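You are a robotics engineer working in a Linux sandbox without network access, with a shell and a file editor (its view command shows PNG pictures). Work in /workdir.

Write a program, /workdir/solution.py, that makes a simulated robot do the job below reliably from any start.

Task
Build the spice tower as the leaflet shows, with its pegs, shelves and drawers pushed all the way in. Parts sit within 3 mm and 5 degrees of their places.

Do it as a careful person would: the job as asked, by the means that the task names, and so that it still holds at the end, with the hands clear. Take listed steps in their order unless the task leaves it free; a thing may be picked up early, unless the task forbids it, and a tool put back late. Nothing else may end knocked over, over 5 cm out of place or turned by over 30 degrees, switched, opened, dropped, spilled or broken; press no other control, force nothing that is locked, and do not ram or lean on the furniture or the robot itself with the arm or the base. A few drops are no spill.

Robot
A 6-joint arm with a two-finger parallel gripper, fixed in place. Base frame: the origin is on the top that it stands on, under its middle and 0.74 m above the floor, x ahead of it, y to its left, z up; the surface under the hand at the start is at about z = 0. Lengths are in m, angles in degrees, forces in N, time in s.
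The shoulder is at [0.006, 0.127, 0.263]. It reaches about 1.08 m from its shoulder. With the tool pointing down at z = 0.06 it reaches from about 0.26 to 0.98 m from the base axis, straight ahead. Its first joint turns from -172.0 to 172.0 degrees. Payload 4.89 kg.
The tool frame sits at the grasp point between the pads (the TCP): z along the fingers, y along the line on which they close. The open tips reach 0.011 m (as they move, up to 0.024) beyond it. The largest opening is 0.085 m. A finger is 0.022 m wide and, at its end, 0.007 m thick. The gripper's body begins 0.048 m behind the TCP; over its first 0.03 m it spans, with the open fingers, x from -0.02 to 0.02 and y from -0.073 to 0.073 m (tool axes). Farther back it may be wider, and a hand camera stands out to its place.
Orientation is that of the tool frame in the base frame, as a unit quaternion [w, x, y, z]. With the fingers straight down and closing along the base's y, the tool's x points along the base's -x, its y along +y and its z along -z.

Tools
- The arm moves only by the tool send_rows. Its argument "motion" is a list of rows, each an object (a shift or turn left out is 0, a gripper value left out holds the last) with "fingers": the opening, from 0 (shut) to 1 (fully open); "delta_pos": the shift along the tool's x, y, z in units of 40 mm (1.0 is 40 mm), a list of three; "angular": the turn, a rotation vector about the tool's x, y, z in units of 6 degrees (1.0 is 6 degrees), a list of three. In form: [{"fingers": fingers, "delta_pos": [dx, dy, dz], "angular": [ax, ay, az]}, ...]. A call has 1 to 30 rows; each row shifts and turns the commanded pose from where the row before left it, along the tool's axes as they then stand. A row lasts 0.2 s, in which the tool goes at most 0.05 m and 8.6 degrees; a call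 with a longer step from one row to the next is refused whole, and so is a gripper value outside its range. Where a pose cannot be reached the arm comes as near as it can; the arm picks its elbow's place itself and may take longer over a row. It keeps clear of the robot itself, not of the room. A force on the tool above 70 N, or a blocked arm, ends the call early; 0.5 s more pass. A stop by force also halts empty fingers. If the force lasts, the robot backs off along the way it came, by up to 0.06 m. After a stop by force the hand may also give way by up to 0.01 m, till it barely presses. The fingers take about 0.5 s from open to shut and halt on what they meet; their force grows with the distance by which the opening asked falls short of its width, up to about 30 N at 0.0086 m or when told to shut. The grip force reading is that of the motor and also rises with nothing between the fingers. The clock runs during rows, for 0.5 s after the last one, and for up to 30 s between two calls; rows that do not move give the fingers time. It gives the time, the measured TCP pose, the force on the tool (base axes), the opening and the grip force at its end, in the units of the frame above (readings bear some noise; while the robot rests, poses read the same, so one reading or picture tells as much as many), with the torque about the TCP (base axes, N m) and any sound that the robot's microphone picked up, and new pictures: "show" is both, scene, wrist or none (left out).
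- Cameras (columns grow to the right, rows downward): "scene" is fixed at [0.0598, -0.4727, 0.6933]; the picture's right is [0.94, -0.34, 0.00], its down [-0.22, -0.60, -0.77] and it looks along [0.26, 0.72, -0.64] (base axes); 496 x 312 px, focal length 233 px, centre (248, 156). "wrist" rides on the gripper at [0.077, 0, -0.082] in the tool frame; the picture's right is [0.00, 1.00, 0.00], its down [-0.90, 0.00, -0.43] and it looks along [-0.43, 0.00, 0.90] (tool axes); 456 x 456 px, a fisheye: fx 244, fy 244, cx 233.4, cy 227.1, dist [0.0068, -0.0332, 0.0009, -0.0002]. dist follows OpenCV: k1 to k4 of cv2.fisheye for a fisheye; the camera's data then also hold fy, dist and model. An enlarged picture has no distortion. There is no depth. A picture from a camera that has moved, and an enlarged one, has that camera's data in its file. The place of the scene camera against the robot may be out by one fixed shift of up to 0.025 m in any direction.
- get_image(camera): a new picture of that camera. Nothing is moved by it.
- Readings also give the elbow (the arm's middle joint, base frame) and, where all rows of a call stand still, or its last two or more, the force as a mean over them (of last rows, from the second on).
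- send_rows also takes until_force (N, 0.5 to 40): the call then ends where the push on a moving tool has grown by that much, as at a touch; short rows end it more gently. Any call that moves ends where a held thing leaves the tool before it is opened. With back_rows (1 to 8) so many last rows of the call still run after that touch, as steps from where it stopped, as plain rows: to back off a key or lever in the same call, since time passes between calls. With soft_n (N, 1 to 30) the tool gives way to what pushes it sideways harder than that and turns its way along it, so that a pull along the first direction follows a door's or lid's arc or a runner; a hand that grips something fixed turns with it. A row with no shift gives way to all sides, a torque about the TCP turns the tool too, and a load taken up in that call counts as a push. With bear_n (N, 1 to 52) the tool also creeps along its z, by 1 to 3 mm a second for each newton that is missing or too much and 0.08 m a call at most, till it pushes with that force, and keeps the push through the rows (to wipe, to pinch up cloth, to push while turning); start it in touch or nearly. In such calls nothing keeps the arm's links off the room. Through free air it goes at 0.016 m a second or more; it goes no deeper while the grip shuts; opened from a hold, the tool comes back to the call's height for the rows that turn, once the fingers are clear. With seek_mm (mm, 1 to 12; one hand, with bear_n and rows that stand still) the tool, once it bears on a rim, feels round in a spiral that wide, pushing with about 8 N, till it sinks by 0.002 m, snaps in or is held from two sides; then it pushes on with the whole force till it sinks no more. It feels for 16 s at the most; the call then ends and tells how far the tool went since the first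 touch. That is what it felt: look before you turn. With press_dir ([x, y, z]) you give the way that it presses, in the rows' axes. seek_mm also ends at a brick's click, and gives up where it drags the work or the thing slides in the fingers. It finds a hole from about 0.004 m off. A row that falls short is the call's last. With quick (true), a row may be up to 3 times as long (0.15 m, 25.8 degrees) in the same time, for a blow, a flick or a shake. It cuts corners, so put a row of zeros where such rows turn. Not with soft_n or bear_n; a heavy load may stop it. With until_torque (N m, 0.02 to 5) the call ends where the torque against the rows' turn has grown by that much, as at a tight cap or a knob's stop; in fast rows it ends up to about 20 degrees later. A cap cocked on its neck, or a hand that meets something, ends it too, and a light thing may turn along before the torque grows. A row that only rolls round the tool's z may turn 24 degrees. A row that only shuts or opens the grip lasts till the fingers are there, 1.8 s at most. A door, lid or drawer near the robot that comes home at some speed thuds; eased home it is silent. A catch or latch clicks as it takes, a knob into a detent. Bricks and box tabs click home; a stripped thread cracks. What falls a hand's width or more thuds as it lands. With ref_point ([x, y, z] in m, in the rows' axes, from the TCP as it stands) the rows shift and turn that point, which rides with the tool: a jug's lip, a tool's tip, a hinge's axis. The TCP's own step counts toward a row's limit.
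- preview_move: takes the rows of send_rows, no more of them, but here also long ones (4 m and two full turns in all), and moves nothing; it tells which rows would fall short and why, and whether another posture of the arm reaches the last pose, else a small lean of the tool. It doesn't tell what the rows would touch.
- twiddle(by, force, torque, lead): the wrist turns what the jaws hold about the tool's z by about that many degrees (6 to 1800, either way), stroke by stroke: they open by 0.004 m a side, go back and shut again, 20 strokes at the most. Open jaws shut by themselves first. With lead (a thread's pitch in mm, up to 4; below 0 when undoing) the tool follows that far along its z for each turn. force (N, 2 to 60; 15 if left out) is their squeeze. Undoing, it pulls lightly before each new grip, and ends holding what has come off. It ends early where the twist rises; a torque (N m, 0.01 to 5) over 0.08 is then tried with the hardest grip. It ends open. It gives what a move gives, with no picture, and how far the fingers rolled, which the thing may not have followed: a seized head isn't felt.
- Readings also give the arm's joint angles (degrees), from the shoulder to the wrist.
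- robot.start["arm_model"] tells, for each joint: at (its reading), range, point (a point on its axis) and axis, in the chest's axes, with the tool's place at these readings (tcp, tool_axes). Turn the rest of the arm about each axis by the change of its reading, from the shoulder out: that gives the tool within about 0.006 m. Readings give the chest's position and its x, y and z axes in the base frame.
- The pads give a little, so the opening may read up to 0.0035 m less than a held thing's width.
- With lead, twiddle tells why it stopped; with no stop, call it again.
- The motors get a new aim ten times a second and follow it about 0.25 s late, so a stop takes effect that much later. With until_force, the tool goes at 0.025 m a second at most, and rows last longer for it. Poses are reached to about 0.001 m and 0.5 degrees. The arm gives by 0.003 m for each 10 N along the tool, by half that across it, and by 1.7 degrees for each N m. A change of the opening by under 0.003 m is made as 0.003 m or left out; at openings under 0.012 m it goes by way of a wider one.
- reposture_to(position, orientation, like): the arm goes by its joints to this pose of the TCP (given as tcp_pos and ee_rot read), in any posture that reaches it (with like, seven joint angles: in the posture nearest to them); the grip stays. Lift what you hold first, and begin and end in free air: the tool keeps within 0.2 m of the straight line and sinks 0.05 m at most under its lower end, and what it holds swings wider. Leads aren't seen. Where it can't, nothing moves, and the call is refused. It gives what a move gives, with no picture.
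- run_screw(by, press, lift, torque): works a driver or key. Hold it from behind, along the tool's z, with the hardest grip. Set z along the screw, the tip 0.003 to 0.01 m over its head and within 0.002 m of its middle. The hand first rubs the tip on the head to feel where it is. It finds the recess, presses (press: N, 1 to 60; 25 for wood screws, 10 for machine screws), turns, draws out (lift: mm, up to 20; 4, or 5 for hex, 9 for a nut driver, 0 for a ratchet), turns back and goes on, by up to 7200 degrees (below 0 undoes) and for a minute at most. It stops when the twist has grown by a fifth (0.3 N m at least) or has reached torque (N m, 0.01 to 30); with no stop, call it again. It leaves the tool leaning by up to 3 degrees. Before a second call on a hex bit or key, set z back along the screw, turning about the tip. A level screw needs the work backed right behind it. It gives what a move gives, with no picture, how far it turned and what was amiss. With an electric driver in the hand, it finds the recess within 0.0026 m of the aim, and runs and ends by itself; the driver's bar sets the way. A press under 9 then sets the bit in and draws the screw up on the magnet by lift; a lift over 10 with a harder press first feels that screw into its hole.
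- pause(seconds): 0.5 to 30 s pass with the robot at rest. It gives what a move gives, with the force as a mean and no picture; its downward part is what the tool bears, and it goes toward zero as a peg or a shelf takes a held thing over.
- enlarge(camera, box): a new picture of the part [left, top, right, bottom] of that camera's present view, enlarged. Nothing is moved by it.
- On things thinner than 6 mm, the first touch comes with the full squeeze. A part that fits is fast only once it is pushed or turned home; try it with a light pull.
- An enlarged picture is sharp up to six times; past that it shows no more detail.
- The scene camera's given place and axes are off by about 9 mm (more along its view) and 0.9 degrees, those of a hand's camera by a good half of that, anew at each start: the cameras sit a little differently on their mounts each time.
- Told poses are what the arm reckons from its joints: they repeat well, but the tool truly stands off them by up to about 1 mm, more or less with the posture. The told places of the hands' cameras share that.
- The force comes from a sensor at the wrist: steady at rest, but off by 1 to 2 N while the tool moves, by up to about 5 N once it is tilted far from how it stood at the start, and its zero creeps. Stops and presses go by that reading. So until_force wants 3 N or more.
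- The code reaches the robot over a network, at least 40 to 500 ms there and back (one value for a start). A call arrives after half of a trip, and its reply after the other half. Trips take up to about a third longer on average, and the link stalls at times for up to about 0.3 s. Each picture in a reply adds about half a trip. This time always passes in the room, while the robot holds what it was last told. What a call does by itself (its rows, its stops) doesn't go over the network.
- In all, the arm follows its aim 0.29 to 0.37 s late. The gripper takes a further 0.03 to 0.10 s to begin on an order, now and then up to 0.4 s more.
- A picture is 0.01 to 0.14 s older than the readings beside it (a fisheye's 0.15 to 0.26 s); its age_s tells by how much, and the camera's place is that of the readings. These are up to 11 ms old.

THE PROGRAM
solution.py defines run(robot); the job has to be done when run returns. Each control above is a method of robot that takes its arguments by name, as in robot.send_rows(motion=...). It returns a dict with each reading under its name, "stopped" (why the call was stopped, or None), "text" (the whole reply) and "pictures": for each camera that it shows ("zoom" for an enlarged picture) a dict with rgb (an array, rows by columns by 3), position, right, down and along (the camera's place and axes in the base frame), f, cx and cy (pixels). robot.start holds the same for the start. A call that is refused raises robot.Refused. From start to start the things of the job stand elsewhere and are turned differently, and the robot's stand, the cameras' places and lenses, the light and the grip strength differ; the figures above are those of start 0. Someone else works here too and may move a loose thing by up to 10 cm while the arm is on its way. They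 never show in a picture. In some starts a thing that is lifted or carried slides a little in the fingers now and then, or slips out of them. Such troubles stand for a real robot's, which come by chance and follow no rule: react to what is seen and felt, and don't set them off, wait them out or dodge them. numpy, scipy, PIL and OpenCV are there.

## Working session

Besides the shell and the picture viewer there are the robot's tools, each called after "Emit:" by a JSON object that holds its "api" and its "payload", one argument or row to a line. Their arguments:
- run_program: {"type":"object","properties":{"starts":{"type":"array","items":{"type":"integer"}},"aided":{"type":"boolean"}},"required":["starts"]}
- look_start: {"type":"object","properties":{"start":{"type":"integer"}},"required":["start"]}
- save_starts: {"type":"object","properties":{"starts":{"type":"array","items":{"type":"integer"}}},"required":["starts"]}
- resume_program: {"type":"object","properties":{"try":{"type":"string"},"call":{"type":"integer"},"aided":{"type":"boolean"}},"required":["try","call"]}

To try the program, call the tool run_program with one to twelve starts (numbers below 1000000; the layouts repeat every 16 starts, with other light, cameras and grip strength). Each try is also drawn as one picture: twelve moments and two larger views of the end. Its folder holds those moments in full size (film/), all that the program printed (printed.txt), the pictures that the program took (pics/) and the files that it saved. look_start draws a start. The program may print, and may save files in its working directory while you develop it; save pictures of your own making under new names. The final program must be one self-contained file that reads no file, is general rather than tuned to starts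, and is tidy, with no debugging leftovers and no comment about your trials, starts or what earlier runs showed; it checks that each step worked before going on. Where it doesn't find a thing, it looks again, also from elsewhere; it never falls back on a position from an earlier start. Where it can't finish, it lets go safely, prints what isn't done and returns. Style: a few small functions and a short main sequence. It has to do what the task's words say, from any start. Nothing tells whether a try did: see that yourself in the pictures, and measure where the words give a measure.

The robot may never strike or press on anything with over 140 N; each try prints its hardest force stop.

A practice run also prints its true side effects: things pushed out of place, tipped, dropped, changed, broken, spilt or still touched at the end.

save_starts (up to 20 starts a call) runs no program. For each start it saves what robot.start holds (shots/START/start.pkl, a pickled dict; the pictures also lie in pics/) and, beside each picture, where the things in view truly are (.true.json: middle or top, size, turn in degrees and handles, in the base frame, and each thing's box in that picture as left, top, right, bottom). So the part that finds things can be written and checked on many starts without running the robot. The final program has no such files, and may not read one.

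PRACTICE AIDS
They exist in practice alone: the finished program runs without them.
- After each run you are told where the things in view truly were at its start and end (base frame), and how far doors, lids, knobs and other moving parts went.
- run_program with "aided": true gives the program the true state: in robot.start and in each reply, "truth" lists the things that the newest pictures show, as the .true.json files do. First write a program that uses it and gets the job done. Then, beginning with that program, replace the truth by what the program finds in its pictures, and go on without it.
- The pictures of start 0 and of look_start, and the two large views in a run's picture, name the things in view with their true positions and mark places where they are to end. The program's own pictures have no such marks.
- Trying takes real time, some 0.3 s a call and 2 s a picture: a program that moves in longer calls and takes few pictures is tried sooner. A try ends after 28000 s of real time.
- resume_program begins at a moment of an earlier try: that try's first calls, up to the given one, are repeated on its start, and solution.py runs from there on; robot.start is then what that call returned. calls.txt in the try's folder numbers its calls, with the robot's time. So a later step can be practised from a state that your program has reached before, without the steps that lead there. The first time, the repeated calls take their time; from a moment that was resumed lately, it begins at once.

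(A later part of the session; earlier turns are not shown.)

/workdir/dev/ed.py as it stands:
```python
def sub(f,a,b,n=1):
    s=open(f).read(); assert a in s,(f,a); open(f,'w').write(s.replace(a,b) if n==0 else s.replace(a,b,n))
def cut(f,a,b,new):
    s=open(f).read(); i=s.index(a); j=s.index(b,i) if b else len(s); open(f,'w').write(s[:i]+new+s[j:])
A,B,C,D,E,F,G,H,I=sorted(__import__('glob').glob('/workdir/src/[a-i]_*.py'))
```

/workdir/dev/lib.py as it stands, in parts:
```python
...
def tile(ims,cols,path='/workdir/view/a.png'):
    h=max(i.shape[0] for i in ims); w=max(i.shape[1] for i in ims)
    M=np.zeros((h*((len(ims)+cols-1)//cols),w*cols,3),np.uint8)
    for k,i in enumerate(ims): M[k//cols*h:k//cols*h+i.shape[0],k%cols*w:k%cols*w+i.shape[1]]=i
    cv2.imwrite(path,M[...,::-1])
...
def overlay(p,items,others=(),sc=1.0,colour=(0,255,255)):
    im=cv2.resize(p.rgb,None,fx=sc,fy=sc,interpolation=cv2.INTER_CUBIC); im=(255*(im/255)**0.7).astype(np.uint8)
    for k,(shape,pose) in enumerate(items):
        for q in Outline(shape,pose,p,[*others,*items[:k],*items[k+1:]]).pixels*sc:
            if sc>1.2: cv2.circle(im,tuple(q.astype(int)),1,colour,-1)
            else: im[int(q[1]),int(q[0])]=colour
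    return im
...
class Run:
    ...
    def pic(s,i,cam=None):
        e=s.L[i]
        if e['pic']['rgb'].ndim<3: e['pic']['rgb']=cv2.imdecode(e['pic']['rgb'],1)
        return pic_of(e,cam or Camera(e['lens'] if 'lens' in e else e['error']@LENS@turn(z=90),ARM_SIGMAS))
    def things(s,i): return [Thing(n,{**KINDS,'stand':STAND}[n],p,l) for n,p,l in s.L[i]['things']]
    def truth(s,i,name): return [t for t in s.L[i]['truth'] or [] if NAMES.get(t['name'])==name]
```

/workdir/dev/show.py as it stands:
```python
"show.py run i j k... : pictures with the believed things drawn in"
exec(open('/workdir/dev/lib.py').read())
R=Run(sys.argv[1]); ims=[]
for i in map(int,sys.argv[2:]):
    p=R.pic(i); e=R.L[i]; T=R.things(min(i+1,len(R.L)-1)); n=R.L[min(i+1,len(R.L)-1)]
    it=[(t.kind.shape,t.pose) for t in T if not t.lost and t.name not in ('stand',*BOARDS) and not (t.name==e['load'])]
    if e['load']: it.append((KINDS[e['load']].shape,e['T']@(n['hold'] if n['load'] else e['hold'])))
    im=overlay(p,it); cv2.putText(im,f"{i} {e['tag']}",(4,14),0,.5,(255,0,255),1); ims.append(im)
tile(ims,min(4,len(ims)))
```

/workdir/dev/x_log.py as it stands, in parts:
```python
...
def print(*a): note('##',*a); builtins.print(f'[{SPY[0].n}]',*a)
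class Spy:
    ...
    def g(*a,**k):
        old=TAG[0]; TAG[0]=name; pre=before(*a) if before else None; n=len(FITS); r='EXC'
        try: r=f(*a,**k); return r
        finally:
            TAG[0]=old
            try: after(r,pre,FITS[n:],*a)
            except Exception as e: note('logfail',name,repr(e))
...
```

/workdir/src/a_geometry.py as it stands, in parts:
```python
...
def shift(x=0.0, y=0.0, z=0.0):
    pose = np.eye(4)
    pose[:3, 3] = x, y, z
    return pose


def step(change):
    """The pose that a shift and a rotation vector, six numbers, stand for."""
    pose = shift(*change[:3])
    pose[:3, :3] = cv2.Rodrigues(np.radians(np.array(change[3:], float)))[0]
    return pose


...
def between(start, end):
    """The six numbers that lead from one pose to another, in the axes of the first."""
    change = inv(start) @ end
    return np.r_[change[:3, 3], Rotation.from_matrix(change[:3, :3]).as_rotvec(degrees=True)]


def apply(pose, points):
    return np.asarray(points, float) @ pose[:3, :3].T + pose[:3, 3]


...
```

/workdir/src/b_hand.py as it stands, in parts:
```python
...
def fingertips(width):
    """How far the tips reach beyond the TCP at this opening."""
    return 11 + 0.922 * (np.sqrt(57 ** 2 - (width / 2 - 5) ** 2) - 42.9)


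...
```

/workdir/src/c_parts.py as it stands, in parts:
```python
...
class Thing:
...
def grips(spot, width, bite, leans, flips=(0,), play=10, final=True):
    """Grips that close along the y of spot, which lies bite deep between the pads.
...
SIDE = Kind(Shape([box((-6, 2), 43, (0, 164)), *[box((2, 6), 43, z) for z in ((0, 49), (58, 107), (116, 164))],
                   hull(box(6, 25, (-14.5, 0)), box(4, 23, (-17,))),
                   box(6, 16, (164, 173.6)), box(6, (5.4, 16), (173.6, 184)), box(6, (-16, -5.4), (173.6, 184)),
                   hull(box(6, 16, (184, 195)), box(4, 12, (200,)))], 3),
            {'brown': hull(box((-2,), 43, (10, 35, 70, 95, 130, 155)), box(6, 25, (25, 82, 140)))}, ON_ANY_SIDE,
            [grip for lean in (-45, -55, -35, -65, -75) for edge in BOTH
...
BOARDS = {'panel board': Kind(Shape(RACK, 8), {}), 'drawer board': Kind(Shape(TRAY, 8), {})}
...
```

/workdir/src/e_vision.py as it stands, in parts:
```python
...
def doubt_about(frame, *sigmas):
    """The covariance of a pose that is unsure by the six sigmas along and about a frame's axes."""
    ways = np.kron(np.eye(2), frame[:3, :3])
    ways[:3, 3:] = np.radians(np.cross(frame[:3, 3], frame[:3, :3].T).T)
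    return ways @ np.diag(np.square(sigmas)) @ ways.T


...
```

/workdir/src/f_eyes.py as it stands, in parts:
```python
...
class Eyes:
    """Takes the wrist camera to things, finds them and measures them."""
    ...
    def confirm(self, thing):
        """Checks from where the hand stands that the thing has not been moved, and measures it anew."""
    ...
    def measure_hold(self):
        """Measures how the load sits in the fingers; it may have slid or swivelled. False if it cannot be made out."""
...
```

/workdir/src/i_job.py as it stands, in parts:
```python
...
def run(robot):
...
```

```bash
cd /workdir && python - <<'E'
exec(open('dev/ed.py').read())
sub('dev/sum.py',"""f=re.search(r'\\[([\\d., ]+)\\]',rest); sup=max(map(float,f[1].split(','))) if f and k in('confirm','hold','tower','inspect') else 99""",
"""f=re.search(r'\\[(.*?)\\]',rest); sup=max([float(x) for x in re.findall(r'-?[\\d.]+',f[1])],default=0) if f and k in('confirm','hold','tower','inspect') else 99""")
E
python dev/sum.py 019 -v 2>&1 | cut -c1-160
```

```text
== 019_start0 [307 p111 t679] END cpu 128.19 regrips 3 pushes 1 dba0.49 dle0.51 dpa0.41 ddr0.36 conf0 hold20 towe16 insp42
   si0.9 si1.1 to0.0 pe1.8 PEG[-71.    1.3  -0.5] SHELF[-135.1  204.   -55.5] SHELF[-135.1  204.  -113.5] GREEN DRAWER[  3.6 263.2 -18.5] YELLOW DRAWER[-51.5 42
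  [194 p74] confirm peg [0.46] [ 0. 0. 0. 0. -0. -0.] err[-68.2 -65.5 7.2] tilt 0.0/90
  [196 p74] ## Setback: the peg is not where it was.
  [200 p76] spot peg False [0.05] [ 548. -175. 11.] 
  [214 p82] confirm peg [22.5] [ 0.6 -0.2 0.1 0. 0. 0.1] err[ 1.4 -0.2 -2.1] tilt 0.1/0
  [219 p84] hold [19.25, 19.26, 20.26] [-1.8 -0. -1.4 -0. 1.4 0.2] err[ 0.8 -0.6 -1.6] tilt 0.2/1
  [219 p84] ## Setback: the peg does not sit right in the fingers.
  [225 p85] stop stopped in row 2: the force on the tool changed by as much a None
  [233 p87] confirm peg [18.5] [ 0. -0. -0. -0. 0. 0.] err[ 0.3 -0.2 -0.3] tilt 0.1/0
  [235 p87] ## Setback: the peg is not where it was.
  [245 p91] confirm peg [22.49] [ 0.1 0.1 0. 0. 0. -0. ] err[ 0.4 -0.2 -1.6] tilt 0.0/0
  [254 p96] tower [22.15, 23.14] [ 0.6 -0. -0.2 -0. -0.1 -0.1] err[ 0.4 0.8 -0.6] tilt 0.1/0
  [257 p96] ease 15.54 [1.5 1.7]
  [263 p100] tower [16.14, 13.14] [0. 0. 0. 0. 0. 0.] err[ 0.3 1.3 -1.2] tilt 0.0/1
  [263 p100] ## Setback: the tower is not where it was.
  [269 p101] stop stopped in row 4: the force on the tool changed by as much a None
  [277 p103] confirm peg [23.48] [-0.5 -0. -0.1 0. -0. 0.2] err[-0.1 0. -0.4] tilt 0.0/0
  [306 p111] ## Setback: there is no way to take the peg.
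  [306 p111] ## Setback: there is no way to take the peg.
  [306 p111] ## Setback: there is no way to take the peg.
  [306 p111] ## Setback: there is no way to take the peg.
  [306 p111] ## Setback: there is no way to take the peg.
  [306 p111] ## Setback: there is no way to take the peg.
  [306 p111] ## Not done: peg, shelf, shelf, green drawer, yellow drawer, blue drawer
== 019_start1 [272 p98 t591] END cpu 121.23 regrips 1 pushes 1 dba0.47 dle0.57 dpa0.44 ddr0.4 conf12 hold29 towe39 insp47
   si0.9 si0.6 to0.0 pe1.2 PEG[-71.1   0.3  -0.5] SHELF[-146.9  152.2  -55.5] SHELF[-146.9  152.2 -113.5] GREEN DRAWER[-39.8 262.5 -18.5] YELLOW DRAWER[-86.4 40
  [193 p74] confirm peg [19.45] [ 0. 0. 0. 0. -0. 0.] err[-0.4 0.4 -1.8] tilt 0.0/0
  [195 p74] ## Setback: the peg is not where it was.
  [205 p78] confirm peg [12.46] [ 0. -0. 0. -0. 0. 0.] err[-0.8 0.3 -1.3] tilt 0.0/0
  [207 p78] ## Setback: the peg is not where it was.
  [217 p82] confirm peg [15.45] [-0. 0. 0. -0. -0. 0.] err[-0.4 -0. -1.3] tilt 0.0/0
  [219 p82] ## Setback: the peg is not where it was.
  [229 p86] confirm peg [12.45] [-0. 0. 0. 0. 0. 0.] err[-0.9 0.4 -1.3] tilt 0.0/0
  [231 p86] ## Setback: the peg is not where it was.
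  [257 p95] ease 0.85 [0.7 0.4 0.6 1.5 4.4]
  [271 p98] ## Setback: there is no way to take the peg.
  [271 p98] ## Setback: there is no way to take the peg.
  [271 p98] ## Setback: there is no way to take the peg.
  [271 p98] ## Setback: there is no way to take the peg.
  [271 p98] ## Setback: there is no way to take the peg.
  [271 p98] ## Setback: there is no way to take the peg.
  [271 p98] ## Not done: peg, shelf, shelf, green drawer, yellow drawer, blue drawer
== 019_start5 [703 p219 t1331] END cpu 166.53 regrips 10 pushes 6 dba0.43 dle0.37 dpa0.3 ddr0.27 conf18 hold18 towe24 insp0
   si1.1 si0.5 to0.0 pe2.1 pe1.1 sh0.5 sh1.1 gr0.5 ye0.5 BLUE DRAWER[  38.   173.  -133.5]
  [28 p11] confirm leaflet [18.65] [-0. 0. -0. -0. -0. -0.] err[-2.7 -0.2 -0.1] tilt 0.7/0
  [30 p11] ## Setback: the leaflet is not where it was.
  [43 p16] hold [19.54, 18.53, 17.25] [ 0. 0. 0. 0. 0. -0.] err[-2.9 -1. 1.7] tilt 0.8/1
  [43 p16] ## Setback: the leaflet did not come up as it should.
  [45 p17] hold [19.55, 22.53, 17.31] [ 0. 0. 0. 0. 0. -0.] err[-2.8 -1.6 2.1] tilt 1.1/1
  [54 p18] confirm leaflet [34.71] [ 1. 1. -0.5 0.3 -0.5 0.7] err[-4.6 0.1 1.2] tilt 0.7/0
  [57 p19] confirm leaflet [24.36] [-1.1 -0.9 0. -0.2 0.3 0. ] err[-5. -0.4 1.2] tilt 0.6/0
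  [60 p20] hold [19.54, 20.54, 22.2] [ 0. 0. 0. 0. 0. -0.] err[-4.2 -0.9 2.8] tilt 0.7/1
  [60 p20] ## Setback: the leaflet did not come up as it should.
  [62 p21] hold [20.54, 20.54, 22.19] [ 0. 0. 0. 0. 0. -0.] err[-4.3 -1.4 3.1] tilt 0.5/1
  [71 p22] confirm leaflet [28.71] [ 0.6 1. -0.6 0.4 -0.4 0.6] err[-5.3 -0.2 1.3] tilt 0.7/0
  [74 p23] confirm leaflet [21.39] [-0.5 -1. -0. -0.2 0.2 -0. ] err[-5.4 -0.6 1.3] tilt 0.5/0
  [77 p24] hold [20.55, 22.2, 21.22] [-0.2 -0.9 0.1 -1. 0.9 -0.8] err[-7.6 -0.9 0.9] tilt 2.1/1
  [79 p25] hold [15.44, 18.42, 18.42] [-0.2 -0.9 0.1 -1. 0.9 -0.8] err[-8.3 -0.4 0.9] tilt 0.3/1
  [81 p25] stop stopped in row 4: the force on the tool changed by as much a None
  [221 p81] stop stopped in row 4: the force on the tool changed by as much a None
  [221 p81] ease 13.77 [0.2 1.2]
  [231 p85] stop stopped in row 2: the force on the tool changed by as much a None
  [231 p85] ease 14.68 [0.3 3.7 1.4]
  [240 p89] stop stopped in row 3: the force on the tool changed by as much a None
  [240 p89] ease 14.83 [0.5 1.6]
  [241 p89] ## Setback: the side does not go in.
  [248 p90] stop stopped in row 3: the force on the tool changed by as much a None
  [269 p97] stop stopped in row 4: the force on the tool changed by as much a None
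  [269 p97] ease 14.44 [0.3 1.8]
  [278 p101] ease 14.87 [0.2 4.1]
  [290 p105] ease -0.08 [0.3 3.8 0.6 0.3 1.7]
  [347 p123] ease 5.57 [0.5 0.3 1.5 1.5]
  [359 p127] ease 0.07 [0.2 0.3 1.5 1.2 3.4]
  [387 p136] hold [13.55, 19.55, 22.55] [-0.5 0. -0.3 -0. 0.2 0.1] err[ 0.4 1. -1.1] tilt 0.3/0
  [387 p136] ## Setback: the peg does not sit right in the fingers.
  [393 p137] stop stopped in row 2: the force on the tool changed by as much a None
  [409 p143] hold [17.55, 21.55, 18.55] [ 0.2 -0. 0.2 -0. -0.3 -0.2] err[-0.5 1. -1. ] tilt 0.5/0
  [495 p164] stop stopped in row 3: the force on the tool changed by as much a None
  [495 p164] ease 28.12 [1.5 0.6 0.9 0.6 0.6 0.4 1.1]
  [625 p195] stop stopped in row 4: the force on the tool changed by as much a None
  [629 p196] inspect yellow drawer [] [ 0. -1.6 -0. -0. 0. -0. ] err[2.3 0.8 1.2] tilt 0.0/0
  [629 p196] ## Setback: there is no clear way for the arm.
  [631 p197] inspect yellow drawer [] [ 0. -1.6 -0. -0. 0. -0. ] err[2.3 0.8 1.2] tilt 0.0/0
  [631 p197] ## Setback: there is no clear way for the arm.
  [633 p198] inspect yellow drawer [] [ 0. -1.6 -0. -0. 0. -0. ] err[2.3 0.8 1.2] tilt 0.0/0
  [633 p198] ## Setback: there is no clear way for the arm.
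  [635 p199] inspect yellow drawer [] [ 0. -1.6 -0. -0. 0. -0. ] err[2.3 0.8 1.2] tilt 0.0/0
  [635 p199] ## Setback: there is no clear way for the arm.
  [637 p200] inspect yellow drawer [] [ 0. -1.6 -0. -0. 0. -0. ] err[2.3 0.8 1.2] tilt 0.0/0
  [637 p200] ## Setback: there is no clear way for the arm.
  [639 p201] inspect yellow drawer [] [ 0. -1.6 -0. -0. 0. -0. ] err[2.3 0.8 1.2] tilt 0.0/0
  [639 p201] ## Setback: there is no clear way for the arm.
  [639 p201] ## Not done: yellow drawer, blue drawer
  [652 p206] hold [19.53, 13.44, 15.43] [ 0. 0. 0. 0. 0. -0.] err[-0.5 -0.5 2.5] tilt 1.2/2
  [652 p206] ## Setback: the leaflet did not come up as it should.
  [654 p207] hold [20.53, 16.28, 15.33] [-0.1 -0.7 0.3 -1. 0.8 -0.9] err[-3.5 0.4 1.8] tilt 2.7/1
  [673 p212] hold [20.54, 21.53, 14.34] [ 0. 0. 0. 0. 0. -0.] err[-1.8 -1.5 2.6] tilt 0.9/1
  [673 p212] ## Setback: the leaflet did not come up as it should.
  [675 p213] hold [20.54, 21.53, 18.31] [-0.2 -0.5 0.2 -1. 0.7 -0.8] err[-4.3 0.1 1.7] tilt 1.9/1
  [694 p218] hold [20.55, 21.53, 15.31] [ 0. 0. 0. 0. 0. -0.] err[-1.1 -1.7 2.3] tilt 0.8/1
  [694 p218] ## Setback: the leaflet did not come up as it should.
  [696 p219] hold [20.54, 21.53, 15.43] [ 0. 0. 0. 0. 0. -0.] err[-0.1 -1.8 1.8] tilt 1.2/2
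== 019_start9 [254 p97 t554] END cpu 122.23 regrips 2 pushes 0 dba0.45 dle0.57 dpa0.39 ddr0.39 conf29 hold28 towe32 insp37
   si0.6 si0.6 to1.0 PEG[  52.5 -181.2 -167.5] PEG[  51.2 -113.7 -202.5] SHELF[-94.1 196.2 -55.5] SHELF[ -94.1  196.2 -113.5] GREEN DRAWER[ 42.8 259.1 -18.5] YE
  [88 p40] stop stopped in row 16: the held thing left the tool; the command None
  [88 p40] ## Setback: the base slipped out of the fingers.
  [143 p59] ease -0.02 [0.2 0.7 0.3 1.5 2. ]
  [169 p68] stop stopped in row 3: the force on the tool changed by as much a None
  [169 p68] ease 13.78 [0.3 4.1 1. ]
  [198 p77] stop stopped in row 4: the held thing left the tool; the commande None
  [198 p77] ## Setback: the top slipped out of the fingers.
  [241 p91] stop stopped in row 6: the held thing left the tool; the commande None
  [241 p91] ## Setback: the peg slipped out of the fingers.
  [245 p93] spot peg False [0.23] [ 514. -626. 9.] 
  [253 p97] ## Setback: there is no way to take the peg.
  [253 p97] ## Setback: there is no way to take the peg.
  [253 p97] ## Setback: there is no way to take the peg.
  [253 p97] ## Setback: there is no way to take the peg.
  [253 p97] ## Setback: there is no way to take the peg.
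  [253 p97] ## Not done: peg, peg, shelf, shelf, green drawer, yellow drawer, blue drawer
== 019_start10 [254 p96 t583] END cpu 129.55 regrips 1 pushes 1 dba0.48 dle0.55 dpa0.43 ddr0.41 conf30 hold34 towe38 insp42
   si1.3 si0.8 to0.0 pe0.6 PEG[-70.    0.4  -0.5] SHELF[-91.4 200.4 -55.5] SHELF[ -91.4  200.4 -113.5] GREEN DRAWER[ 43.6 267.8 -18.5] YELLOW DRAWER[ 92.6 438.7
  [45 p21] spot peg False [0.31] [ 478. -606. 10.] 
  [49 p23] spot peg False [0.23] [ 419. -740. 9.] 
  [73 p35] spot blue drawer False [0.32] [ 493. -328. 32.] 
  [77 p37] spot blue drawer False [-0.06] [ 429. -240. 24.] 
  [85 p41] spot blue drawer False [0.24] [ 491. -328. 27.] 
  [233 p93] tower [18.13, 51.14] [ 5.7 -0. -0.2 -0. 0.1 -0. ] err[ 5.5 -0.2 -1.8] tilt 0.2/0
  [253 p96] ## Setback: there is no way to take the peg.
  [253 p96] ## Setback: there is no way to take the peg.
  [253 p96] ## Setback: there is no way to take the peg.
  [253 p96] ## Setback: there is no way to take the peg.
  [253 p96] ## Setback: there is no way to take the peg.
  [253 p96] ## Setback: there is no way to take the peg.
  [253 p96] ## Not done: peg, shelf, shelf, green drawer, yellow drawer, blue drawer
== 019_start14 [399 p142 t809] END cpu 136.25 regrips 6 pushes 0 dba0.46 dle0.6 dpa0.41 ddr0.43 conf8 hold7 towe39 insp44
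   si0.5 si1.0 to0.0 PEG[ 112.6 -127.8 -200.5] PEG[  42.6 -127.8 -200.5] SHELF[-103.5  220.7  -55.5] SHELF[-103.5  220.7 -113.5] GREEN DRAWER[ 38.8 265.8 -18.5]
  [31 p12] stop stopped in row 6: the held thing left the tool; the commande None
  [31 p12] ## Setback: the arm was stopped on its way: stopped in row 6: the held thing left the tool; the commanded pose is now the measu
  [33 p13] hold [5.39, 7.31, 4.4] [-0. 0. 0.5 -0.9 0.8 -0.3] err[-49.2 15.3 24.9] tilt 0.6/0
  [35 p13] stop stopped in row 3: the force on the tool changed by as much a None
  [40 p14] confirm leaflet [8.71] [ 0. 0. 0. 0. 0. -0.] err[-47.6 4.1 22.2] tilt 0.2/0
  [40 p14] ## Setback: the leaflet is not where it was.
  [53 p19] hold [23.54, 20.47, 21.47] [ 0.1 0. 0.4 -0.9 0.2 -0.2] err[-1.9 0.5 0.7] tilt 1.9/1
  [57 p20] stop stopped in row 6: the force on the tool changed by as much a None
  [159 p63] hold [26.22, 32.21, 41.21] [ 0.8 -0.3 6.7 -0.4 -5. 0.2] err[-3.8 -0.2 4. ] tilt 84.7/90
  [161 p64] hold [47.2, 48.21, 48.2] [ 0.6 -0.2 6.8 -0.3 -4.6 -0.4] err[-3.8 0.7 -3.3] tilt 0.9/6
  [164 p66] hold [49.21, 49.21, 50.2] [ 0.4 -0.2 6.8 -0.3 -4.6 -0.4] err[-3.9 0.5 -3.2] tilt 0.2/5
  [169 p67] stop stopped in row 3: the force on the tool changed by as much a None
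  [169 p67] ease 12.54 [1.3 1.2 2.1]
  [171 p68] hold [47.2, 48.2, 48.2] [ 0.4 -0.2 7. -0.4 -4.4 -0.1] err[-4. 0.3 -3.7] tilt 0.7/6
  [174 p70] hold [49.2, 49.2, 51.2] [ 0.1 -0.2 7. -0.5 -4.3 -0.1] err[-3. 0.6 -3.2] tilt 0.3/5
  [179 p71] stop stopped in row 4: the force on the tool changed by as much a None
  [179 p71] ease 12.38 [2. 1.7 2.4]
  [181 p72] hold [49.2, 49.2, 48.2] [-0.1 -0.2 7.1 -0.5 -4.1 0. ] err[-3.7 0.2 -2.6] tilt 0.1/5
  [189 p75] stop stopped in row 4: the force on the tool changed by as much a None
  [189 p75] ease 12.35 [0.9 1.9 1.7]
  [190 p75] ## Setback: the side does not go in.
  [192 p76] hold [43.2, 43.2, 49.2] [-0. -0.2 7.3 -0.6 -4.2 -0.1] err[-3.2 1. 3.8] tilt 89.8/95
  [194 p76] stop stopped in row 2: the force on the tool changed by as much a None
  [199 p77] confirm side [42.26] [ 0.5 -0.2 1.2 -0.2 -0.2 0.1] err[-0.9 0.5 8.7] tilt 90.0/90
  [202 p78] confirm side [36.23] [-0. -0.3 -1.1 -0.4 0. -0. ] err[-2. 0.5 8.4] tilt 90.5/90
  [242 p92] ease 14.67 [1.2 5.4]
  [270 p101] stop stopped in row 8: the held thing left the tool; the commande None
  [270 p101] ## Setback: the top slipped out of the fingers.
  [310 p114] confirm peg [19.46] [-0. -0. 0. 0. -0. 0.] err[ 0.6 1. -1. ] tilt 0.0/0
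  [312 p114] ## Setback: the peg is not where it was.
  [322 p118] confirm peg [18.46] [-0. 0. 0. -0. 0. -0.] err[ 0.7 1.1 -0.9] tilt 0.0/0
  [324 p118] ## Setback: the peg is not where it was.
  [334 p122] confirm peg [10.46] [-0. 0. 0. -0. -0. 0.] err[ 0.7 1.1 -1.2] tilt 0.0/0
  [336 p122] ## Setback: the peg is not where it was.
  [346 p126] confirm peg [17.46] [-0. 0. 0. 0. 0. 0.] err[ 0.7 1.1 -0.8] tilt 0.1/0
  [348 p126] ## Setback: the peg is not where it was.
  [358 p130] confirm peg [16.46] [ 0. -0. 0. -0. 0. 0.] err[ 0.1 0.7 -2.1] tilt 0.1/0
  [360 p130] ## Setback: the peg is not where it was.
  [370 p134] confirm peg [13.46] [ 0. 0. 0. -0. 0. -0.] err[ 0.7 0.6 -1. ] tilt 0.0/0
  [372 p134] ## Setback: the peg is not where it was.
  [372 p134] ## Not done: peg, peg, shelf, shelf, green drawer, yellow drawer, blue drawer
  [386 p139] hold [22.53, 23.53, 22.47] [ 0.1 -0.3 0. -1.2 -1. 0.2] err[ 2. -1.4 -1.9] tilt 2.6/2
```

```bash
cd /workdir && awk -F'[][ ]' '$2>=196 && $2<=292' runs/019_start5/log.txt | sed 's/  */ /g' | cut -c1-200; echo; awk -F'[][ ]' '$2>=150 && $2<=256' runs/019_start14/log.txt | sed 's/  */ /g' | grep -E "ease|tower|inspect" | cut -c1-200
```

```text
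[196 p72 t429] ease -0.26 off [ 0.4 -0.1 -0.2 -0. -0.2 0. ] F [0.1 0.3 0.2] [0.1 0.4 1.1] [0.1 0.2 0.4] [0.1 0.2 0.2] [-0.6 -0.2 0.1]
[198 p72 t432] done w 22.10
[202 p74 t439] tower [43.51, 43.51] [-0.6 -0.3 -0.3 0.1 -0. 0.4] err[ 0.1 0.7 -0.6] tilt 0.1/0
[202 p74 t439] tower [44.49, 44.49] [-0.3 0. -0.6 0. 0.1 0.1] err[ 0.1 1. -1.2] tilt 0.1/0
[202 p74 t439] inspect side [44.5, 44.5] [-0.3 -0. -0.3 0. 0.1 -0.1] err[ 0.2 1. -1.9] tilt 0.2/0
[202 p74 t439] STEP 1 side cpu 93.60
[202 p74 t439] take side 0
[205 p75 t447] confirm side [51.25] [-0.5 -0.4 -0.7 -0.1 0.2 0. ] err[-0.3 0.4 -0.6] tilt 90.1/90
[207 p75 t452] ease -0.06 off [-0.3 0. 0. -0.1 -0.1 0.1] F [-0.4 0.4 0.2]
[208 p76 t452] confirm side [49.22] [ 0.1 0.1 0.3 0.2 -0. 0. ] err[-0. 0.3 -0.4] tilt 89.9/90
[211 p77 t455] hold [47.22, 48.22, 47.22] [ 0.3 0.1 -0.3 0. 0.2 -0.2] err[-0.6 0.1 -0.7] tilt 90.3/90
[211 p77 t455] insert
[214 p78 t466] hold [49.22, 51.21, 50.22] [ 0.6 0.1 -0.2 -0.1 0.2 -0.3] err[-0.8 0.4 -0.2] tilt 0.2/0
[215 p79 t466] tower [46.49, 46.49] [ 0.1 -0.6 1. -0. 0. -0.5] err[-0.6 0.8 -0.2] tilt 0.1/0
[217 p80 t469] hold [50.22, 50.22, 50.22] [ 0.6 0.1 -0.3 -0.1 0.1 -0.3] err[-1. 0.3 -0.6] tilt 0.1/0
[218 p81 t469] tower [46.46, 46.46] [ 0.5 0.1 -0.1 0. 0. -0.2] err[-0.4 0.4 -0.3] tilt 0.2/0
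[221 p81 t475] stop stopped in row 4: the force on the tool changed by as much a None
[221 p81 t475] ease 13.77 off [ 0. 0. 0. -0. -0. -0.] F [-0.2 -0.1 0.1] [ 0.7 -0.1 1. ]
[223 p82 t478] hold [48.22, 49.21, 49.21] [ 0.7 0.1 -0.3 -0.1 0.1 -0.4] err[-0.1 -0.1 -0.2] tilt 0.2/0
[224 p83 t478] tower [44.49, 47.51] [ 0.3 0.2 0.2 0. -0.1 -0.1] err[-0.2 0.1 -0.1] tilt 0.1/0
[226 p84 t481] hold [51.21, 51.21, 51.21] [ 0.7 0.1 -0.3 -0.2 0.1 -0.5] err[-0.4 -0.1 -0.6] tilt 0.2/0
[227 p85 t481] tower [45.46, 44.46] [-0.2 -0.4 -0.3 -0. 0. -0.2] err[-0.6 0.3 -0.4] tilt 0.1/0
[231 p85 t489] stop stopped in row 2: the force on the tool changed by as much a None
[231 p85 t489] ease 14.68 off [-0. 0. 0. -0. -0. 0.] F [0.2 0. 0.2] [-2.1 -0.4 -3. ] [-0.7 -0.5 -1.1]
[233 p86 t491] hold [46.21, 46.21, 46.21] [ 0.6 0.1 -0.4 -0.2 0.2 -0.6] err[-0.5 0.4 -0.7] tilt 0.3/0
[234 p87 t491] tower [44.51, 46.51] [-0.2 0.1 0.3 0. 0. 0.1] err[-0.5 0.5 -0. ] tilt 0.2/0
[236 p88 t495] hold [50.21, 50.21, 50.21] [ 0.7 0.1 -0.3 -0.2 0.2 -0.6] err[-0.9 0.5 -0.4] tilt 0.2/0
[237 p89 t495] tower [44.46, 45.46] [-0.2 -0.2 -0.3 -0. -0. -0.1] err[-0.7 0.7 -0.3] tilt 0.1/0
[240 p89 t500] stop stopped in row 3: the force on the tool changed by as much a None
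[240 p89 t500] ease 14.83 off [ 0. 0. 0. -0. -0. -0.] F [-0.1 -0.1 -0.5] [-0.8 -0.3 -1.3]
[241 p89 t503] done w 12.00
[241 p89 t503] ## Setback: the side does not go in.
[241 p89 t503] lay_down
[244 p90 t514] hold [47.22, 47.22, 47.22] [ 0.7 0.2 -0.5 -0.3 0.1 -0.4] err[-0.4 0. 0.1] tilt 89.6/90
[248 p90 t520] stop stopped in row 3: the force on the tool changed by as much a None
[248 p90 t520] ease 0.95 off [ 0. -0. -0. -0. 0. 0.] F [0.3 0.4 0.1] [-0.1 0. 0.3] [ 0.7 0.6 -0.7]
[250 p90 t523] done w 22.10
[250 p90 t523] STEP 1 side cpu 101.26
[250 p90 t523] take side 0
[253 p91 t526] confirm side [50.26] [-0.1 -0.3 0.2 -0.1 0. -0.1] err[-0.8 0.7 -0.3] tilt 90.1/90
[255 p91 t531] ease -0.19 off [ 0.1 -0.2 0.1 -0.1 0.1 -0. ] F [-0.1 -0.1 0.5]
[256 p92 t531] confirm side [49.23] [ 0.3 0.2 0.1 0.2 -0.1 -0. ] err[-0.7 0.6 -0.3] tilt 89.9/90
[259 p93 t534] hold [48.22, 48.22, 48.22] [ 0.1 0.2 -0.2 0.1 -0.3 -0.1] err[-0.7 -0. 0.5] tilt 89.7/90
[259 p93 t534] insert
[262 p94 t545] hold [47.21, 49.21, 48.21] [-0.2 0.1 -0.1 -0. -0.2 -0.3] err[-0.1 0.4 -0.4] tilt 0.4/0
[263 p95 t545] tower [45.49, 46.49] [ 0.1 0.3 0. 0. -0. 0. ] err[-0.4 0.6 -0.2] tilt 0.1/0
[265 p96 t548] hold [51.21, 51.21, 51.21] [-0.2 0.1 -0.1 -0.1 -0.2 -0.3] err[-0.5 0.3 -0. ] tilt 0.4/0
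[266 p97 t548] tower [45.46, 45.46] [ 0.1 -0.2 -0.1 -0. 0. -0.1] err[-0.5 0.4 -0.4] tilt 0.1/0
[269 p97 t554] stop stopped in row 4: the force on the tool changed by as much a None
[269 p97 t554] ease 14.44 off [ 0. 0. 0. -0. -0. -0.] F [-0.2 0.2 -0.1] [-1.2 -0.1 -1.3]
[271 p98 t557] hold [48.21, 49.21, 49.21] [-0.2 0.1 -0.1 -0.1 -0.1 -0.4] err[-0. -0.4 -1. ] tilt 0.2/0
[272 p99 t557] tower [45.51, 45.51] [-0.3 0. -0. 0. 0. 0.1] err[-0.5 0.7 -0.4] tilt 0.1/0
[274 p100 t560] hold [50.21, 50.21, 50.21] [-0.3 0.1 -0.1 -0.1 -0.1 -0.5] err[-0.1 0.3 -0.8] tilt 0.2/0
[275 p101 t560] tower [46.46, 45.46] [ 0.2 -0.4 -0.1 -0. -0. -0.1] err[-0.9 0.6 -0.5] tilt 0.1/0
[278 p101 t567] ease 14.87 off [-0. 0. 0. 0. 0. 0.] F [0.1 0.2 0.1] [-2.8 -0.4 -3. ]
[280 p102 t570] hold [47.21, 48.21, 48.21] [-0.3 0.1 -0.1 -0.2 0. -0.5] err[-0.8 -0.4 -0.5] tilt 0.3/0
[281 p103 t570] tower [45.5, 45.5] [-0.3 0.7 0.7 0.1 0.1 0.2] err[-0.2 0.8 0.2] tilt 0.2/0
[283 p104 t573] hold [50.21, 50.21, 50.21] [-0.3 0.1 -0.1 -0.2 -0. -0.5] err[-0.2 -0.2 -0.5] tilt 0.4/1
[284 p105 t573] tower [44.46, 43.46] [-0.1 -1.5 -0.5 -0.2 -0.1 0.2] err[-1.8 0.9 -0.3] tilt 0.1/0
[290 p105 t585] ease -0.08 off [ 0.1 0.1 -0. 0. -0.2 0.1] F [ 0.1 -0.3 -0.1] [-2.2 -0.7 -3. ] [ 0.6 0.1 -0.1] [ 0. 0.1 -0.3] [-0.8 -0.4 -1.5]
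[292 p105 t588] done w 22.10

[155 p61 t370] ease -0.05 off [-0.1 0.2 0. 0. -0. -0. ] F [-0.6 0.3 0.6]
[162 p65 t379] tower [43.52, 43.52] [-0.1 -0.4 -0.5 -0.1 0. -0.2] err[ 0.2 1. -0.5] tilt 0.1/0
[165 p67 t382] tower [43.47, 41.46] [ 0. -0.1 -0. 0. -0. -0. ] err[ 0.2 1. -0.5] tilt 0.0/0
[169 p67 t390] ease 12.54 off [ 0. 0. -0. -0. -0. -0.] F [ 1.1 0.7 -0.3] [ 0.8 0.2 -0.9] [-0.7 0.6 -1.9]
[172 p69 t393] tower [40.51, 40.51] [ 0.1 -0.1 -0.1 -0. 0. 0. ] err[ 0.1 0.9 -0.6] tilt 0.1/0
[175 p71 t396] tower [44.46, 44.46] [ 0.4 0.4 0.3 0.1 -0. -0.1] err[ 0.6 0.5 -0.3] tilt 0.0/0
[179 p71 t404] ease 12.38 off [ 0. 0. -0. -0. 0. -0.] F [ 1.9 -0.4 0.3] [ 1.1 -0. -1.3] [-0.4 -0.4 -2.3]
[182 p73 t406] tower [42.52, 42.52] [ 0. -0.4 -0.1 -0.1 0. -0. ] err[ 0.2 0.5 -0.4] tilt 0.1/0
[185 p75 t410] tower [43.47, 36.46] [-0. 0.3 0.1 0.1 -0. 0. ] err[ 0.5 0.6 -0.3] tilt 0.0/0
[189 p75 t418] ease 12.35 off [ 0. -0. -0. 0. 0. 0.] F [-0.5 -0.4 0.7] [0. 1.3 1.4] [-1. 1.4 -0.2]
[194 p76 t430] ease 10.54 off [ 0. -0. 0. -0. 0. 0.] F [-2.1 -0.5 1.7]
[201 p77 t441] ease 0.26 off [-0.1 0.1 -0.2 0. 0. -0.1] F [ 0.6 0.1 -1.2]
[208 p81 t451] tower [45.49, 45.49] [-0.3 -0.2 -0.1 -0. 0. -0. ] err[ 0.3 0.8 -0.5] tilt 0.0/0
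[211 p83 t454] tower [46.46, 47.46] [ 0.3 0. 0. 0. -0. -0. ] err[ 0.3 0.6 -0.5] tilt 0.0/0
[217 p83 t466] ease 0.65 off [-0.3 0.1 -0.2 0.2 0. 0.1] F [-0.6 -0.3 0.1] [-0.9 -0.2 0.4] [-0.3 0.1 -0.4] [-1. 0.4 0.2] [-1. 1.2 0.4]
[223 p85 t477] tower [43.51, 43.51] [-0. 0.1 0.3 0. -0.1 -0.1] err[ 0.3 0.6 -0.2] tilt 0.1/0
[223 p85 t477] tower [44.49, 44.49] [ 0.1 -0.2 -0.3 0. 0.1 -0. ] err[ 0.1 0.5 -0.5] tilt 0.1/0
[223 p85 t477] inspect side [44.52, 44.51] [-0.1 -0.1 -0. -0. 0. -0.3] err[-0.4 0.4 -1. ] tilt 0.1/0
[228 p86 t490] ease 0.02 off [ 0.3 0.6 -0. -0.1 0. 0.1] F [ 0.6 0.3 -0.2]
[236 p90 t503] tower [42.51, 47.51] [ 0.2 1.2 0.2 0.1 0.1 -0.2] err[ 1.3 0.3 -0.3] tilt 0.2/0
[239 p92 t507] tower [46.45, 46.44] [-0.1 -0.1 0.1 -0.1 0. -0.2] err[ 1.2 0.4 -0.2] tilt 0.1/0
[242 p92 t513] ease 14.67 off [ 0. 0. -0. -0. 0. 0.] F [ 0. -0.4 -1.1] [-4.2 -0.9 -3.2]
[245 p94 t516] tower [45.51, 45.51] [-0.1 0. 0.1 0.1 0. 0.3] err[ 1.2 0.5 -0.1] tilt 0.2/0
[248 p96 t520] tower [47.45, 47.44] [ 0. -0.3 0.1 -0.1 -0. -0.1] err[ 0.9 0.5 -0. ] tilt 0.2/0
[254 p96 t532] ease -0.02 off [ 0. -0.2 -0. 0. -0. 0. ] F [ 0.2 -0.8 0.9] [ 0.6 -0.1 1.3] [ 0.3 -0.8 0.1] [-0.2 -1.4 0.2] [-0.1 -1.2 -0.4]
```

```bash
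cd /workdir && awk -F'[][ ]' '$2>=148 && $2<=208' runs/019_start14/log.txt | sed 's/  */ /g' | grep -vE "ease|tower" | cut -c1-160; python dev/show.py 019_start14 61 62 63 64
```

```text
[150 p60 t354] front -87.30 [-88.0]
[150 p60 t354] STEP 0 side cpu 86.09
[150 p60 t354] take side 0
[153 p61 t365] confirm side [51.26] [ 0.3 0. -0.8 0.1 -0.2 0. ] err[-0.2 0.3 -0.9] tilt 89.9/90
[156 p62 t370] confirm side [51.23] [-0.6 -0.3 0. -0.1 0.2 0.1] err[-0.2 0.6 -0.6] tilt 89.9/90
[159 p63 t374] hold [26.22, 32.21, 41.21] [ 0.8 -0.3 6.7 -0.4 -5. 0.2] err[-3.8 -0.2 4. ] tilt 84.7/90
[159 p63 t374] insert
[161 p64 t379] hold [47.2, 48.21, 48.2] [ 0.6 -0.2 6.8 -0.3 -4.6 -0.4] err[-3.8 0.7 -3.3] tilt 0.9/6
[164 p66 t382] hold [49.21, 49.21, 50.2] [ 0.4 -0.2 6.8 -0.3 -4.6 -0.4] err[-3.9 0.5 -3.2] tilt 0.2/5
[169 p67 t390] stop stopped in row 3: the force on the tool changed by as much a None
[171 p68 t393] hold [47.2, 48.2, 48.2] [ 0.4 -0.2 7. -0.4 -4.4 -0.1] err[-4. 0.3 -3.7] tilt 0.7/6
[174 p70 t396] hold [49.2, 49.2, 51.2] [ 0.1 -0.2 7. -0.5 -4.3 -0.1] err[-3. 0.6 -3.2] tilt 0.3/5
[179 p71 t404] stop stopped in row 4: the force on the tool changed by as much a None
[181 p72 t406] hold [49.2, 49.2, 48.2] [-0.1 -0.2 7.1 -0.5 -4.1 0. ] err[-3.7 0.2 -2.6] tilt 0.1/5
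[184 p74 t410] hold [48.2, 49.2, 51.2] [-0.2 -0.2 7.1 -0.5 -4.1 -0. ] err[-2.7 0.6 -3.1] tilt 0.2/5
[189 p75 t418] stop stopped in row 4: the force on the tool changed by as much a None
[190 p75 t420] done w 12.00
[190 p75 t420] ## Setback: the side does not go in.
[190 p75 t420] lay_down
[192 p76 t427] hold [43.2, 43.2, 49.2] [-0. -0.2 7.3 -0.6 -4.2 -0.1] err[-3.2 1. 3.8] tilt 89.8/95
[194 p76 t430] stop stopped in row 2: the force on the tool changed by as much a None
[196 p76 t433] done w 22.50
[196 p76 t433] STEP 0 side cpu 92.22
[196 p76 t433] take side 0
[199 p77 t436] confirm side [42.26] [ 0.5 -0.2 1.2 -0.2 -0.2 0.1] err[-0.9 0.5 8.7] tilt 90.0/90
[202 p78 t441] confirm side [36.23] [-0. -0.3 -1.1 -0.4 0. -0. ] err[-2. 0.5 8.4] tilt 90.5/90
[205 p79 t444] hold [34.22, 39.21, 48.21] [-5.9 0.1 5.3 -0. -0.5 -0. ] err[-1. 0.6 0.1] tilt 89.7/90
[205 p79 t444] insert
[207 p80 t451] hold [40.2, 42.21, 54.21] [-3.4 0.2 14.2 -0.1 2.4 -0.1] err[ 0.2 0.8 -0.2] tilt 3.2/3
```

View /workdir/view/a.png

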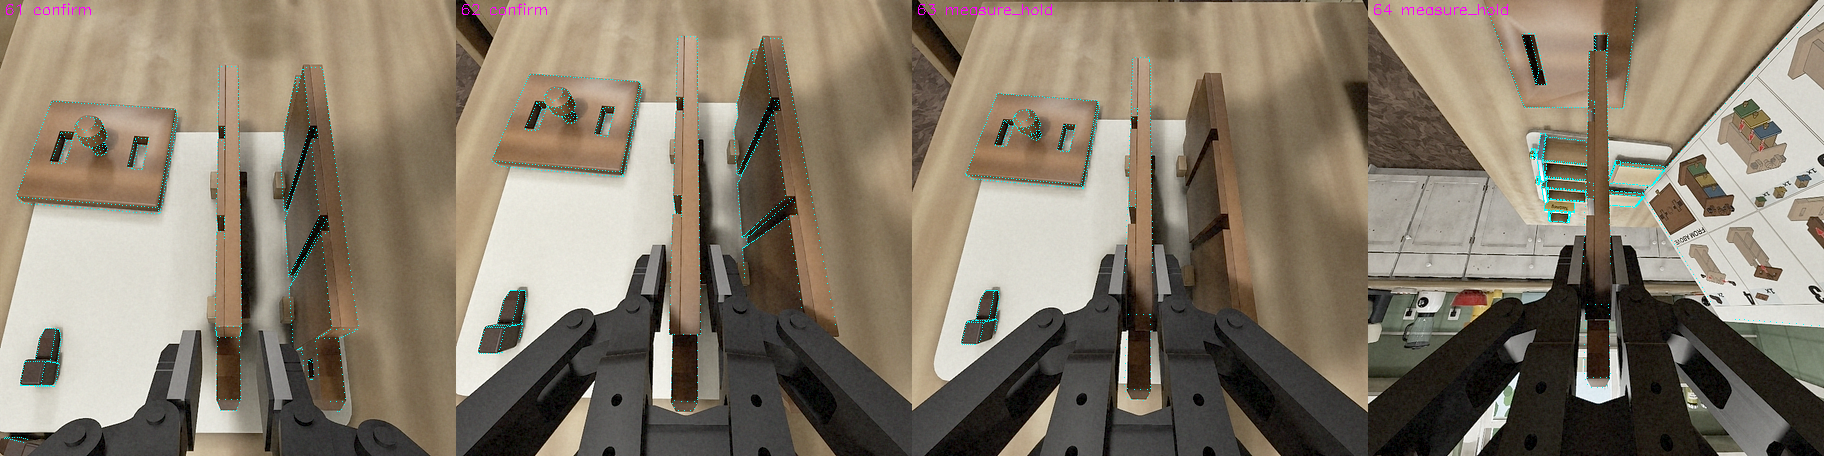

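```bash
cd /workdir && cat dev/truth.py && python - <<'E'
exec(open('dev/lib.py').read())
R=Run('019_start14')
for i in (63,64,80,114):
    for n in ('side','peg'):
        for t in R.truth(i,n): print(i,t)
print(R.truth(13,'leaflet'))
E
```

```text
NAMES={'spice tower base':'base','grooved side':'side','tower top':'top','locking peg':'peg','sliding shelf':'shelf','green spice drawer':'green drawer','yellow spice drawer':'yellow drawer','blue spice drawer':'blue drawer','spice tower leaflet':'leaflet','tower drawer board':'drawer board','tower panel board':'panel board'}
def true_pose(t):
    n=NAMES.get(t['name']); c=np.array(t['centre'])*1000; y=t['yaw']
    if n=='side':
        if t['tilt']>45: return shift(*c)@turn(z=y-90)@turn(y=90)@turn(z=-90)@shift(0,0,-91.5)
        return shift(*c)@turn(z=y)@shift(0,0,-91.5)
    if n=='peg': return shift(*c)@turn(z=y+180)@shift(z=-9)
    dz={'base':13,'top':19,'shelf':0,'leaflet':c[2],'drawer board':c[2],'panel board':c[2]}.get(n,24)
    return shift(*c)@turn(z=y)@shift(z=-dz)
63 {'name': 'grooved side', 'centre': [0.16, -0.388, 0.051], 'size': [0.012, 0.086, 0.217], 'yaw': 90.0, 'tilt': 90, 'foot_top_z': [0.008, 0.094]}
63 {'name': 'grooved side', 'centre': [0.161, -0.439, 0.062], 'size': [0.012, 0.086, 0.217], 'yaw': 90.0, 'tilt': 90, 'foot_top_z': [0.019, 0.106]}
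63 {'name': 'locking peg', 'centre': [0.296, -0.57, 0.009], 'size': [0.038, 0.014, 0.018], 'yaw': 80.0, 'tilt': 0, 'foot_top_z': [0.0, 0.018]}
63 {'name': 'locking peg', 'centre': [0.237, -0.565, 0.017], 'size': [0.038, 0.014, 0.018], 'yaw': 0.0, 'tilt': 0, 'foot_top_z': [0.008, 0.026]}
64 {'name': 'grooved side', 'centre': [0.16, -0.384, 0.051], 'size': [0.012, 0.086, 0.217], 'yaw': 90.0, 'tilt': 90, 'foot_top_z': [0.008, 0.095]}
64 {'name': 'grooved side', 'centre': [0.423, -0.456, 0.177], 'size': [0.012, 0.086, 0.217], 'yaw': 92.0, 'tilt': 6, 'foot_top_z': [0.064, 0.289]}
64 {'name': 'locking peg', 'centre': [0.296, -0.57, 0.009], 'size': [0.038, 0.014, 0.018], 'yaw': 80.0, 'tilt': 0, 'foot_top_z': [0.0, 0.018]}
64 {'name': 'locking peg', 'centre': [0.237, -0.565, 0.017], 'size': [0.038, 0.014, 0.018], 'yaw': 0.0, 'tilt': 0, 'foot_top_z': [0.008, 0.026]}
80 {'name': 'grooved side', 'centre': [0.16, -0.388, 0.051], 'size': [0.012, 0.086, 0.217], 'yaw': 90.0, 'tilt': 90, 'foot_top_z': [0.008, 0.094]}
80 {'name': 'grooved side', 'centre': [0.421, -0.455, 0.165], 'size': [0.012, 0.086, 0.217], 'yaw': 92.0, 'tilt': 3, 'foot_top_z': [0.054, 0.275]}
80 {'name': 'locking peg', 'centre': [0.296, -0.57, 0.009], 'size': [0.038, 0.014, 0.018], 'yaw': 80.0, 'tilt': 0, 'foot_top_z': [0.0, 0.018]}
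80 {'name': 'locking peg', 'centre': [0.237, -0.565, 0.017], 'size': [0.038, 0.014, 0.018], 'yaw': 0.0, 'tilt': 0, 'foot_top_z': [0.008, 0.026]}
114 {'name': 'grooved side', 'centre': [0.423, -0.521, 0.118], 'size': [0.012, 0.086, 0.217], 'yaw': -88.0, 'tilt': 0, 'foot_top_z': [0.009, 0.226]}
114 {'name': 'grooved side', 'centre': [0.42, -0.455, 0.118], 'size': [0.012, 0.086, 0.217], 'yaw': 92.0, 'tilt': 0, 'foot_top_z': [0.009, 0.226]}
114 {'name': 'locking peg', 'centre': [0.296, -0.57, 0.009], 'size': [0.038, 0.014, 0.018], 'yaw': 80.0, 'tilt': 0, 'foot_top_z': [0.0, 0.018]}
114 {'name': 'locking peg', 'centre': [0.237, -0.565, 0.017], 'size': [0.038, 0.014, 0.018], 'yaw': 0.0, 'tilt': 0, 'foot_top_z': [0.008, 0.026]}
[{'name': 'spice tower leaflet', 'centre': [0.473, -0.197, 0.133], 'size': [0.42, 0.193, 0.265], 'yaw': -10.0, 'tilt': 0, 'foot_top_z': [0.0, 0.265]}]
```

```bash
cd /workdir && cat > dev/holds.py <<'E'
"holds.py kind tag run... : replays in-hand / between-finger fits"
exec(open('/workdir/dev/lib.py').read())
np.set_printoptions(precision=1,suppress=True,linewidth=200)
class Stub: pass
def cases(name,tag,runs):
    for d in runs:
        R=Run(d)
        for i,e in enumerate(R.L):
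            if e['tag']!=tag: continue
            T=R.things(i)
            if tag=='measure_hold':
                if not e['load'] or name not in e['load']: continue
                c=[t for t in T if t.name==e['load']]; t=Thing(e['load'],c[0].kind,e['T']@e['hold'])
            else:
                t=min((t for t in T if t.name not in('stand',*BOARDS)),key=lambda t:min(norm(apply(t.pose@g.pose,[0,0,0])-e['T'][:3,3]) for g in t.kind.grips))
                if name not in t.name: continue
            tr=R.truth(i,t.name)
            if not tr: continue
            yield d,i,R,e,T,t,tr
def err(t,pose,tr):
    m=apply(pose,t.kind.shape.middle); u=min(tr,key=lambda u:norm(np.array(u['centre'])*1000-m))
    return np.r_[m-np.array(u['centre'])*1000,np.degrees(np.arccos(np.clip(pose[2,2],-1,1)))-u['tilt']]
def stub(R,i,e,T,t):
    arm=Stub(); arm.pose=e['T']; arm.width=e['w']; arm.hold=e['hold']; arm.load=t if e['load'] else None
    arm.known=lambda *but:[u for u in T if not u.lost and u not in but and not (u.name==t.name and norm(u.middle-t.middle)<30) and u.name!=e['load']]
    eyes=Eyes.__new__(Eyes); eyes.arm=arm; p=R.pic(i); eyes.picture=lambda *a:p
    return arm,eyes
if __name__=='__main__' and len(sys.argv)>2:
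    _f=fit; S=[]
    def fit(*a): m=_f(*a); S.append(round(100*m.support)); return m
    name,tag=sys.argv[1:3]; out=[]
    for d,i,R,e,T,t,tr in cases(name,tag,sys.argv[3:]):
        arm,eyes=stub(R,i,e,T,t); S.clear()
        if tag=='measure_hold': ok=eyes.measure_hold(); pose=arm.pose@arm.hold
        else:
            try: eyes.confirm(t); ok=True
            except Setback: ok=False
            pose=t.pose
        x=err(t,pose,tr); out.append((max(S),norm(x[:3])))
        if not ok or norm(x[:3])>2.3 or abs(x[3])>2.5: print(d,i,ok,S,x)
    print(len(out),'support pct',np.percentile([o[0] for o in out],[0,10,50,90]),'err',np.percentile([o[1] for o in out],[50,90,100]))
E
RUNS="017_start4 017_start9 019_start0 019_start1 019_start5 019_start9 019_start10 019_start14"; time python dev/holds.py side measure_hold $RUNS
```

```text
019_start14 64 True [47, 48, 48] [-3.8  0.7 -3.3 -5.1]
019_start14 66 True [49, 49, 49] [-3.9  0.5 -3.2 -4.8]
019_start14 68 True [47, 48, 48] [-4.   0.3 -3.7 -5.3]
019_start14 70 True [49, 50, 51] [-3.   0.6 -3.2 -4.7]
019_start14 72 True [49, 49, 55] [-3.7  0.2 -2.6 -4.9]
019_start14 74 True [48, 49, 51] [-2.7  0.6 -3.  -4.8]
019_start14 76 True [43, 43, 43] [-3.2  1.   3.8 -5.2]
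66 support pct [42. 47. 50. 54.] err [1.  3.  5.5]
real	0m14.812s
user	0m14.947s
sys	0m0.334s
```

```bash
cd /workdir && cat > dev/h1.py <<'E'
sys_argv=None
exec(open('/workdir/dev/holds.py').read())
R=Run('019_start14'); g=SIDE.grips[0]
ims=[]
for i in (63,64,66):
    e=R.L[i]; p=R.pic(i)
    false=R.L[64]['hold']
    for h in (false, step([-9.9,0,9.9,0,0,0])@inv(g.pose), step([9.9,0,9.9,0,0,0])@inv(g.pose)):
        pads=inv(h)@shift(z=fingertips(12)-8)
        m=fit(SIDE.shape,e['T']@h,doubt_about(pads,1,.5,1,.5,1,1),[p])
        print(i,round(m.support,3),round(m.crosswise,3),between(shift(),inv(e['T'])@m.pose@g.pose),err(Thing('side',SIDE,m.pose),m.pose,R.truth(i,'side')))
        if i==66: ims.append(overlay(p,[(SIDE.shape,m.pose)],sc=2)[:,330:600])
tile(ims+[cv2.resize(p.rgb,None,fx=2,fy=2,interpolation=cv2.INTER_CUBIC)[:,330:600]],4)
E
python dev/h1.py
```

```text
63 0.41 0.291 [ 0.7 -0.3  6.8 -0.5 -5.   0.1] [-3.9 -0.1  3.9 -5.4]
63 0.491 0.523 [-9.9  0.1  9.  -0.1  0.1  0.1] [-0.7 -0.2 -0.1 -0.2]
63 0.279 0.176 [ 9.8  0.1 10.1  0.  -0.3  0. ] [-15.2  -0.5  12.5  -0.6]
64 0.468 0.365 [ 0.7 -0.2  6.7 -0.3 -4.7 -0.4] [-3.8  0.7 -3.3 -5.2]
64 0.544 0.579 [-9.7  0.2  9.1  0.1  0.3 -0.4] [ 0.6  0.9 -0.7 -0.4]
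64 0.319 -0.004 [ 9.3 -0.2  9.9 -0.1 -0.7 -0.2] [-12.4   0.1 -13.   -1.4]
66 0.477 0.357 [ 0.6 -0.2  6.6 -0.3 -4.7 -0.4] [-4.   0.5 -3.1 -4.8]
66 0.523 0.52 [-9.7  0.2  9.1  0.1  0.2 -0.3] [ 0.6  0.6 -0.6 -0. ]
66 0.343 0.07 [ 9.4 -0.2 10.1 -0.2 -0.4 -0.1] [-12.9   0.1 -13.5  -0.6]
```

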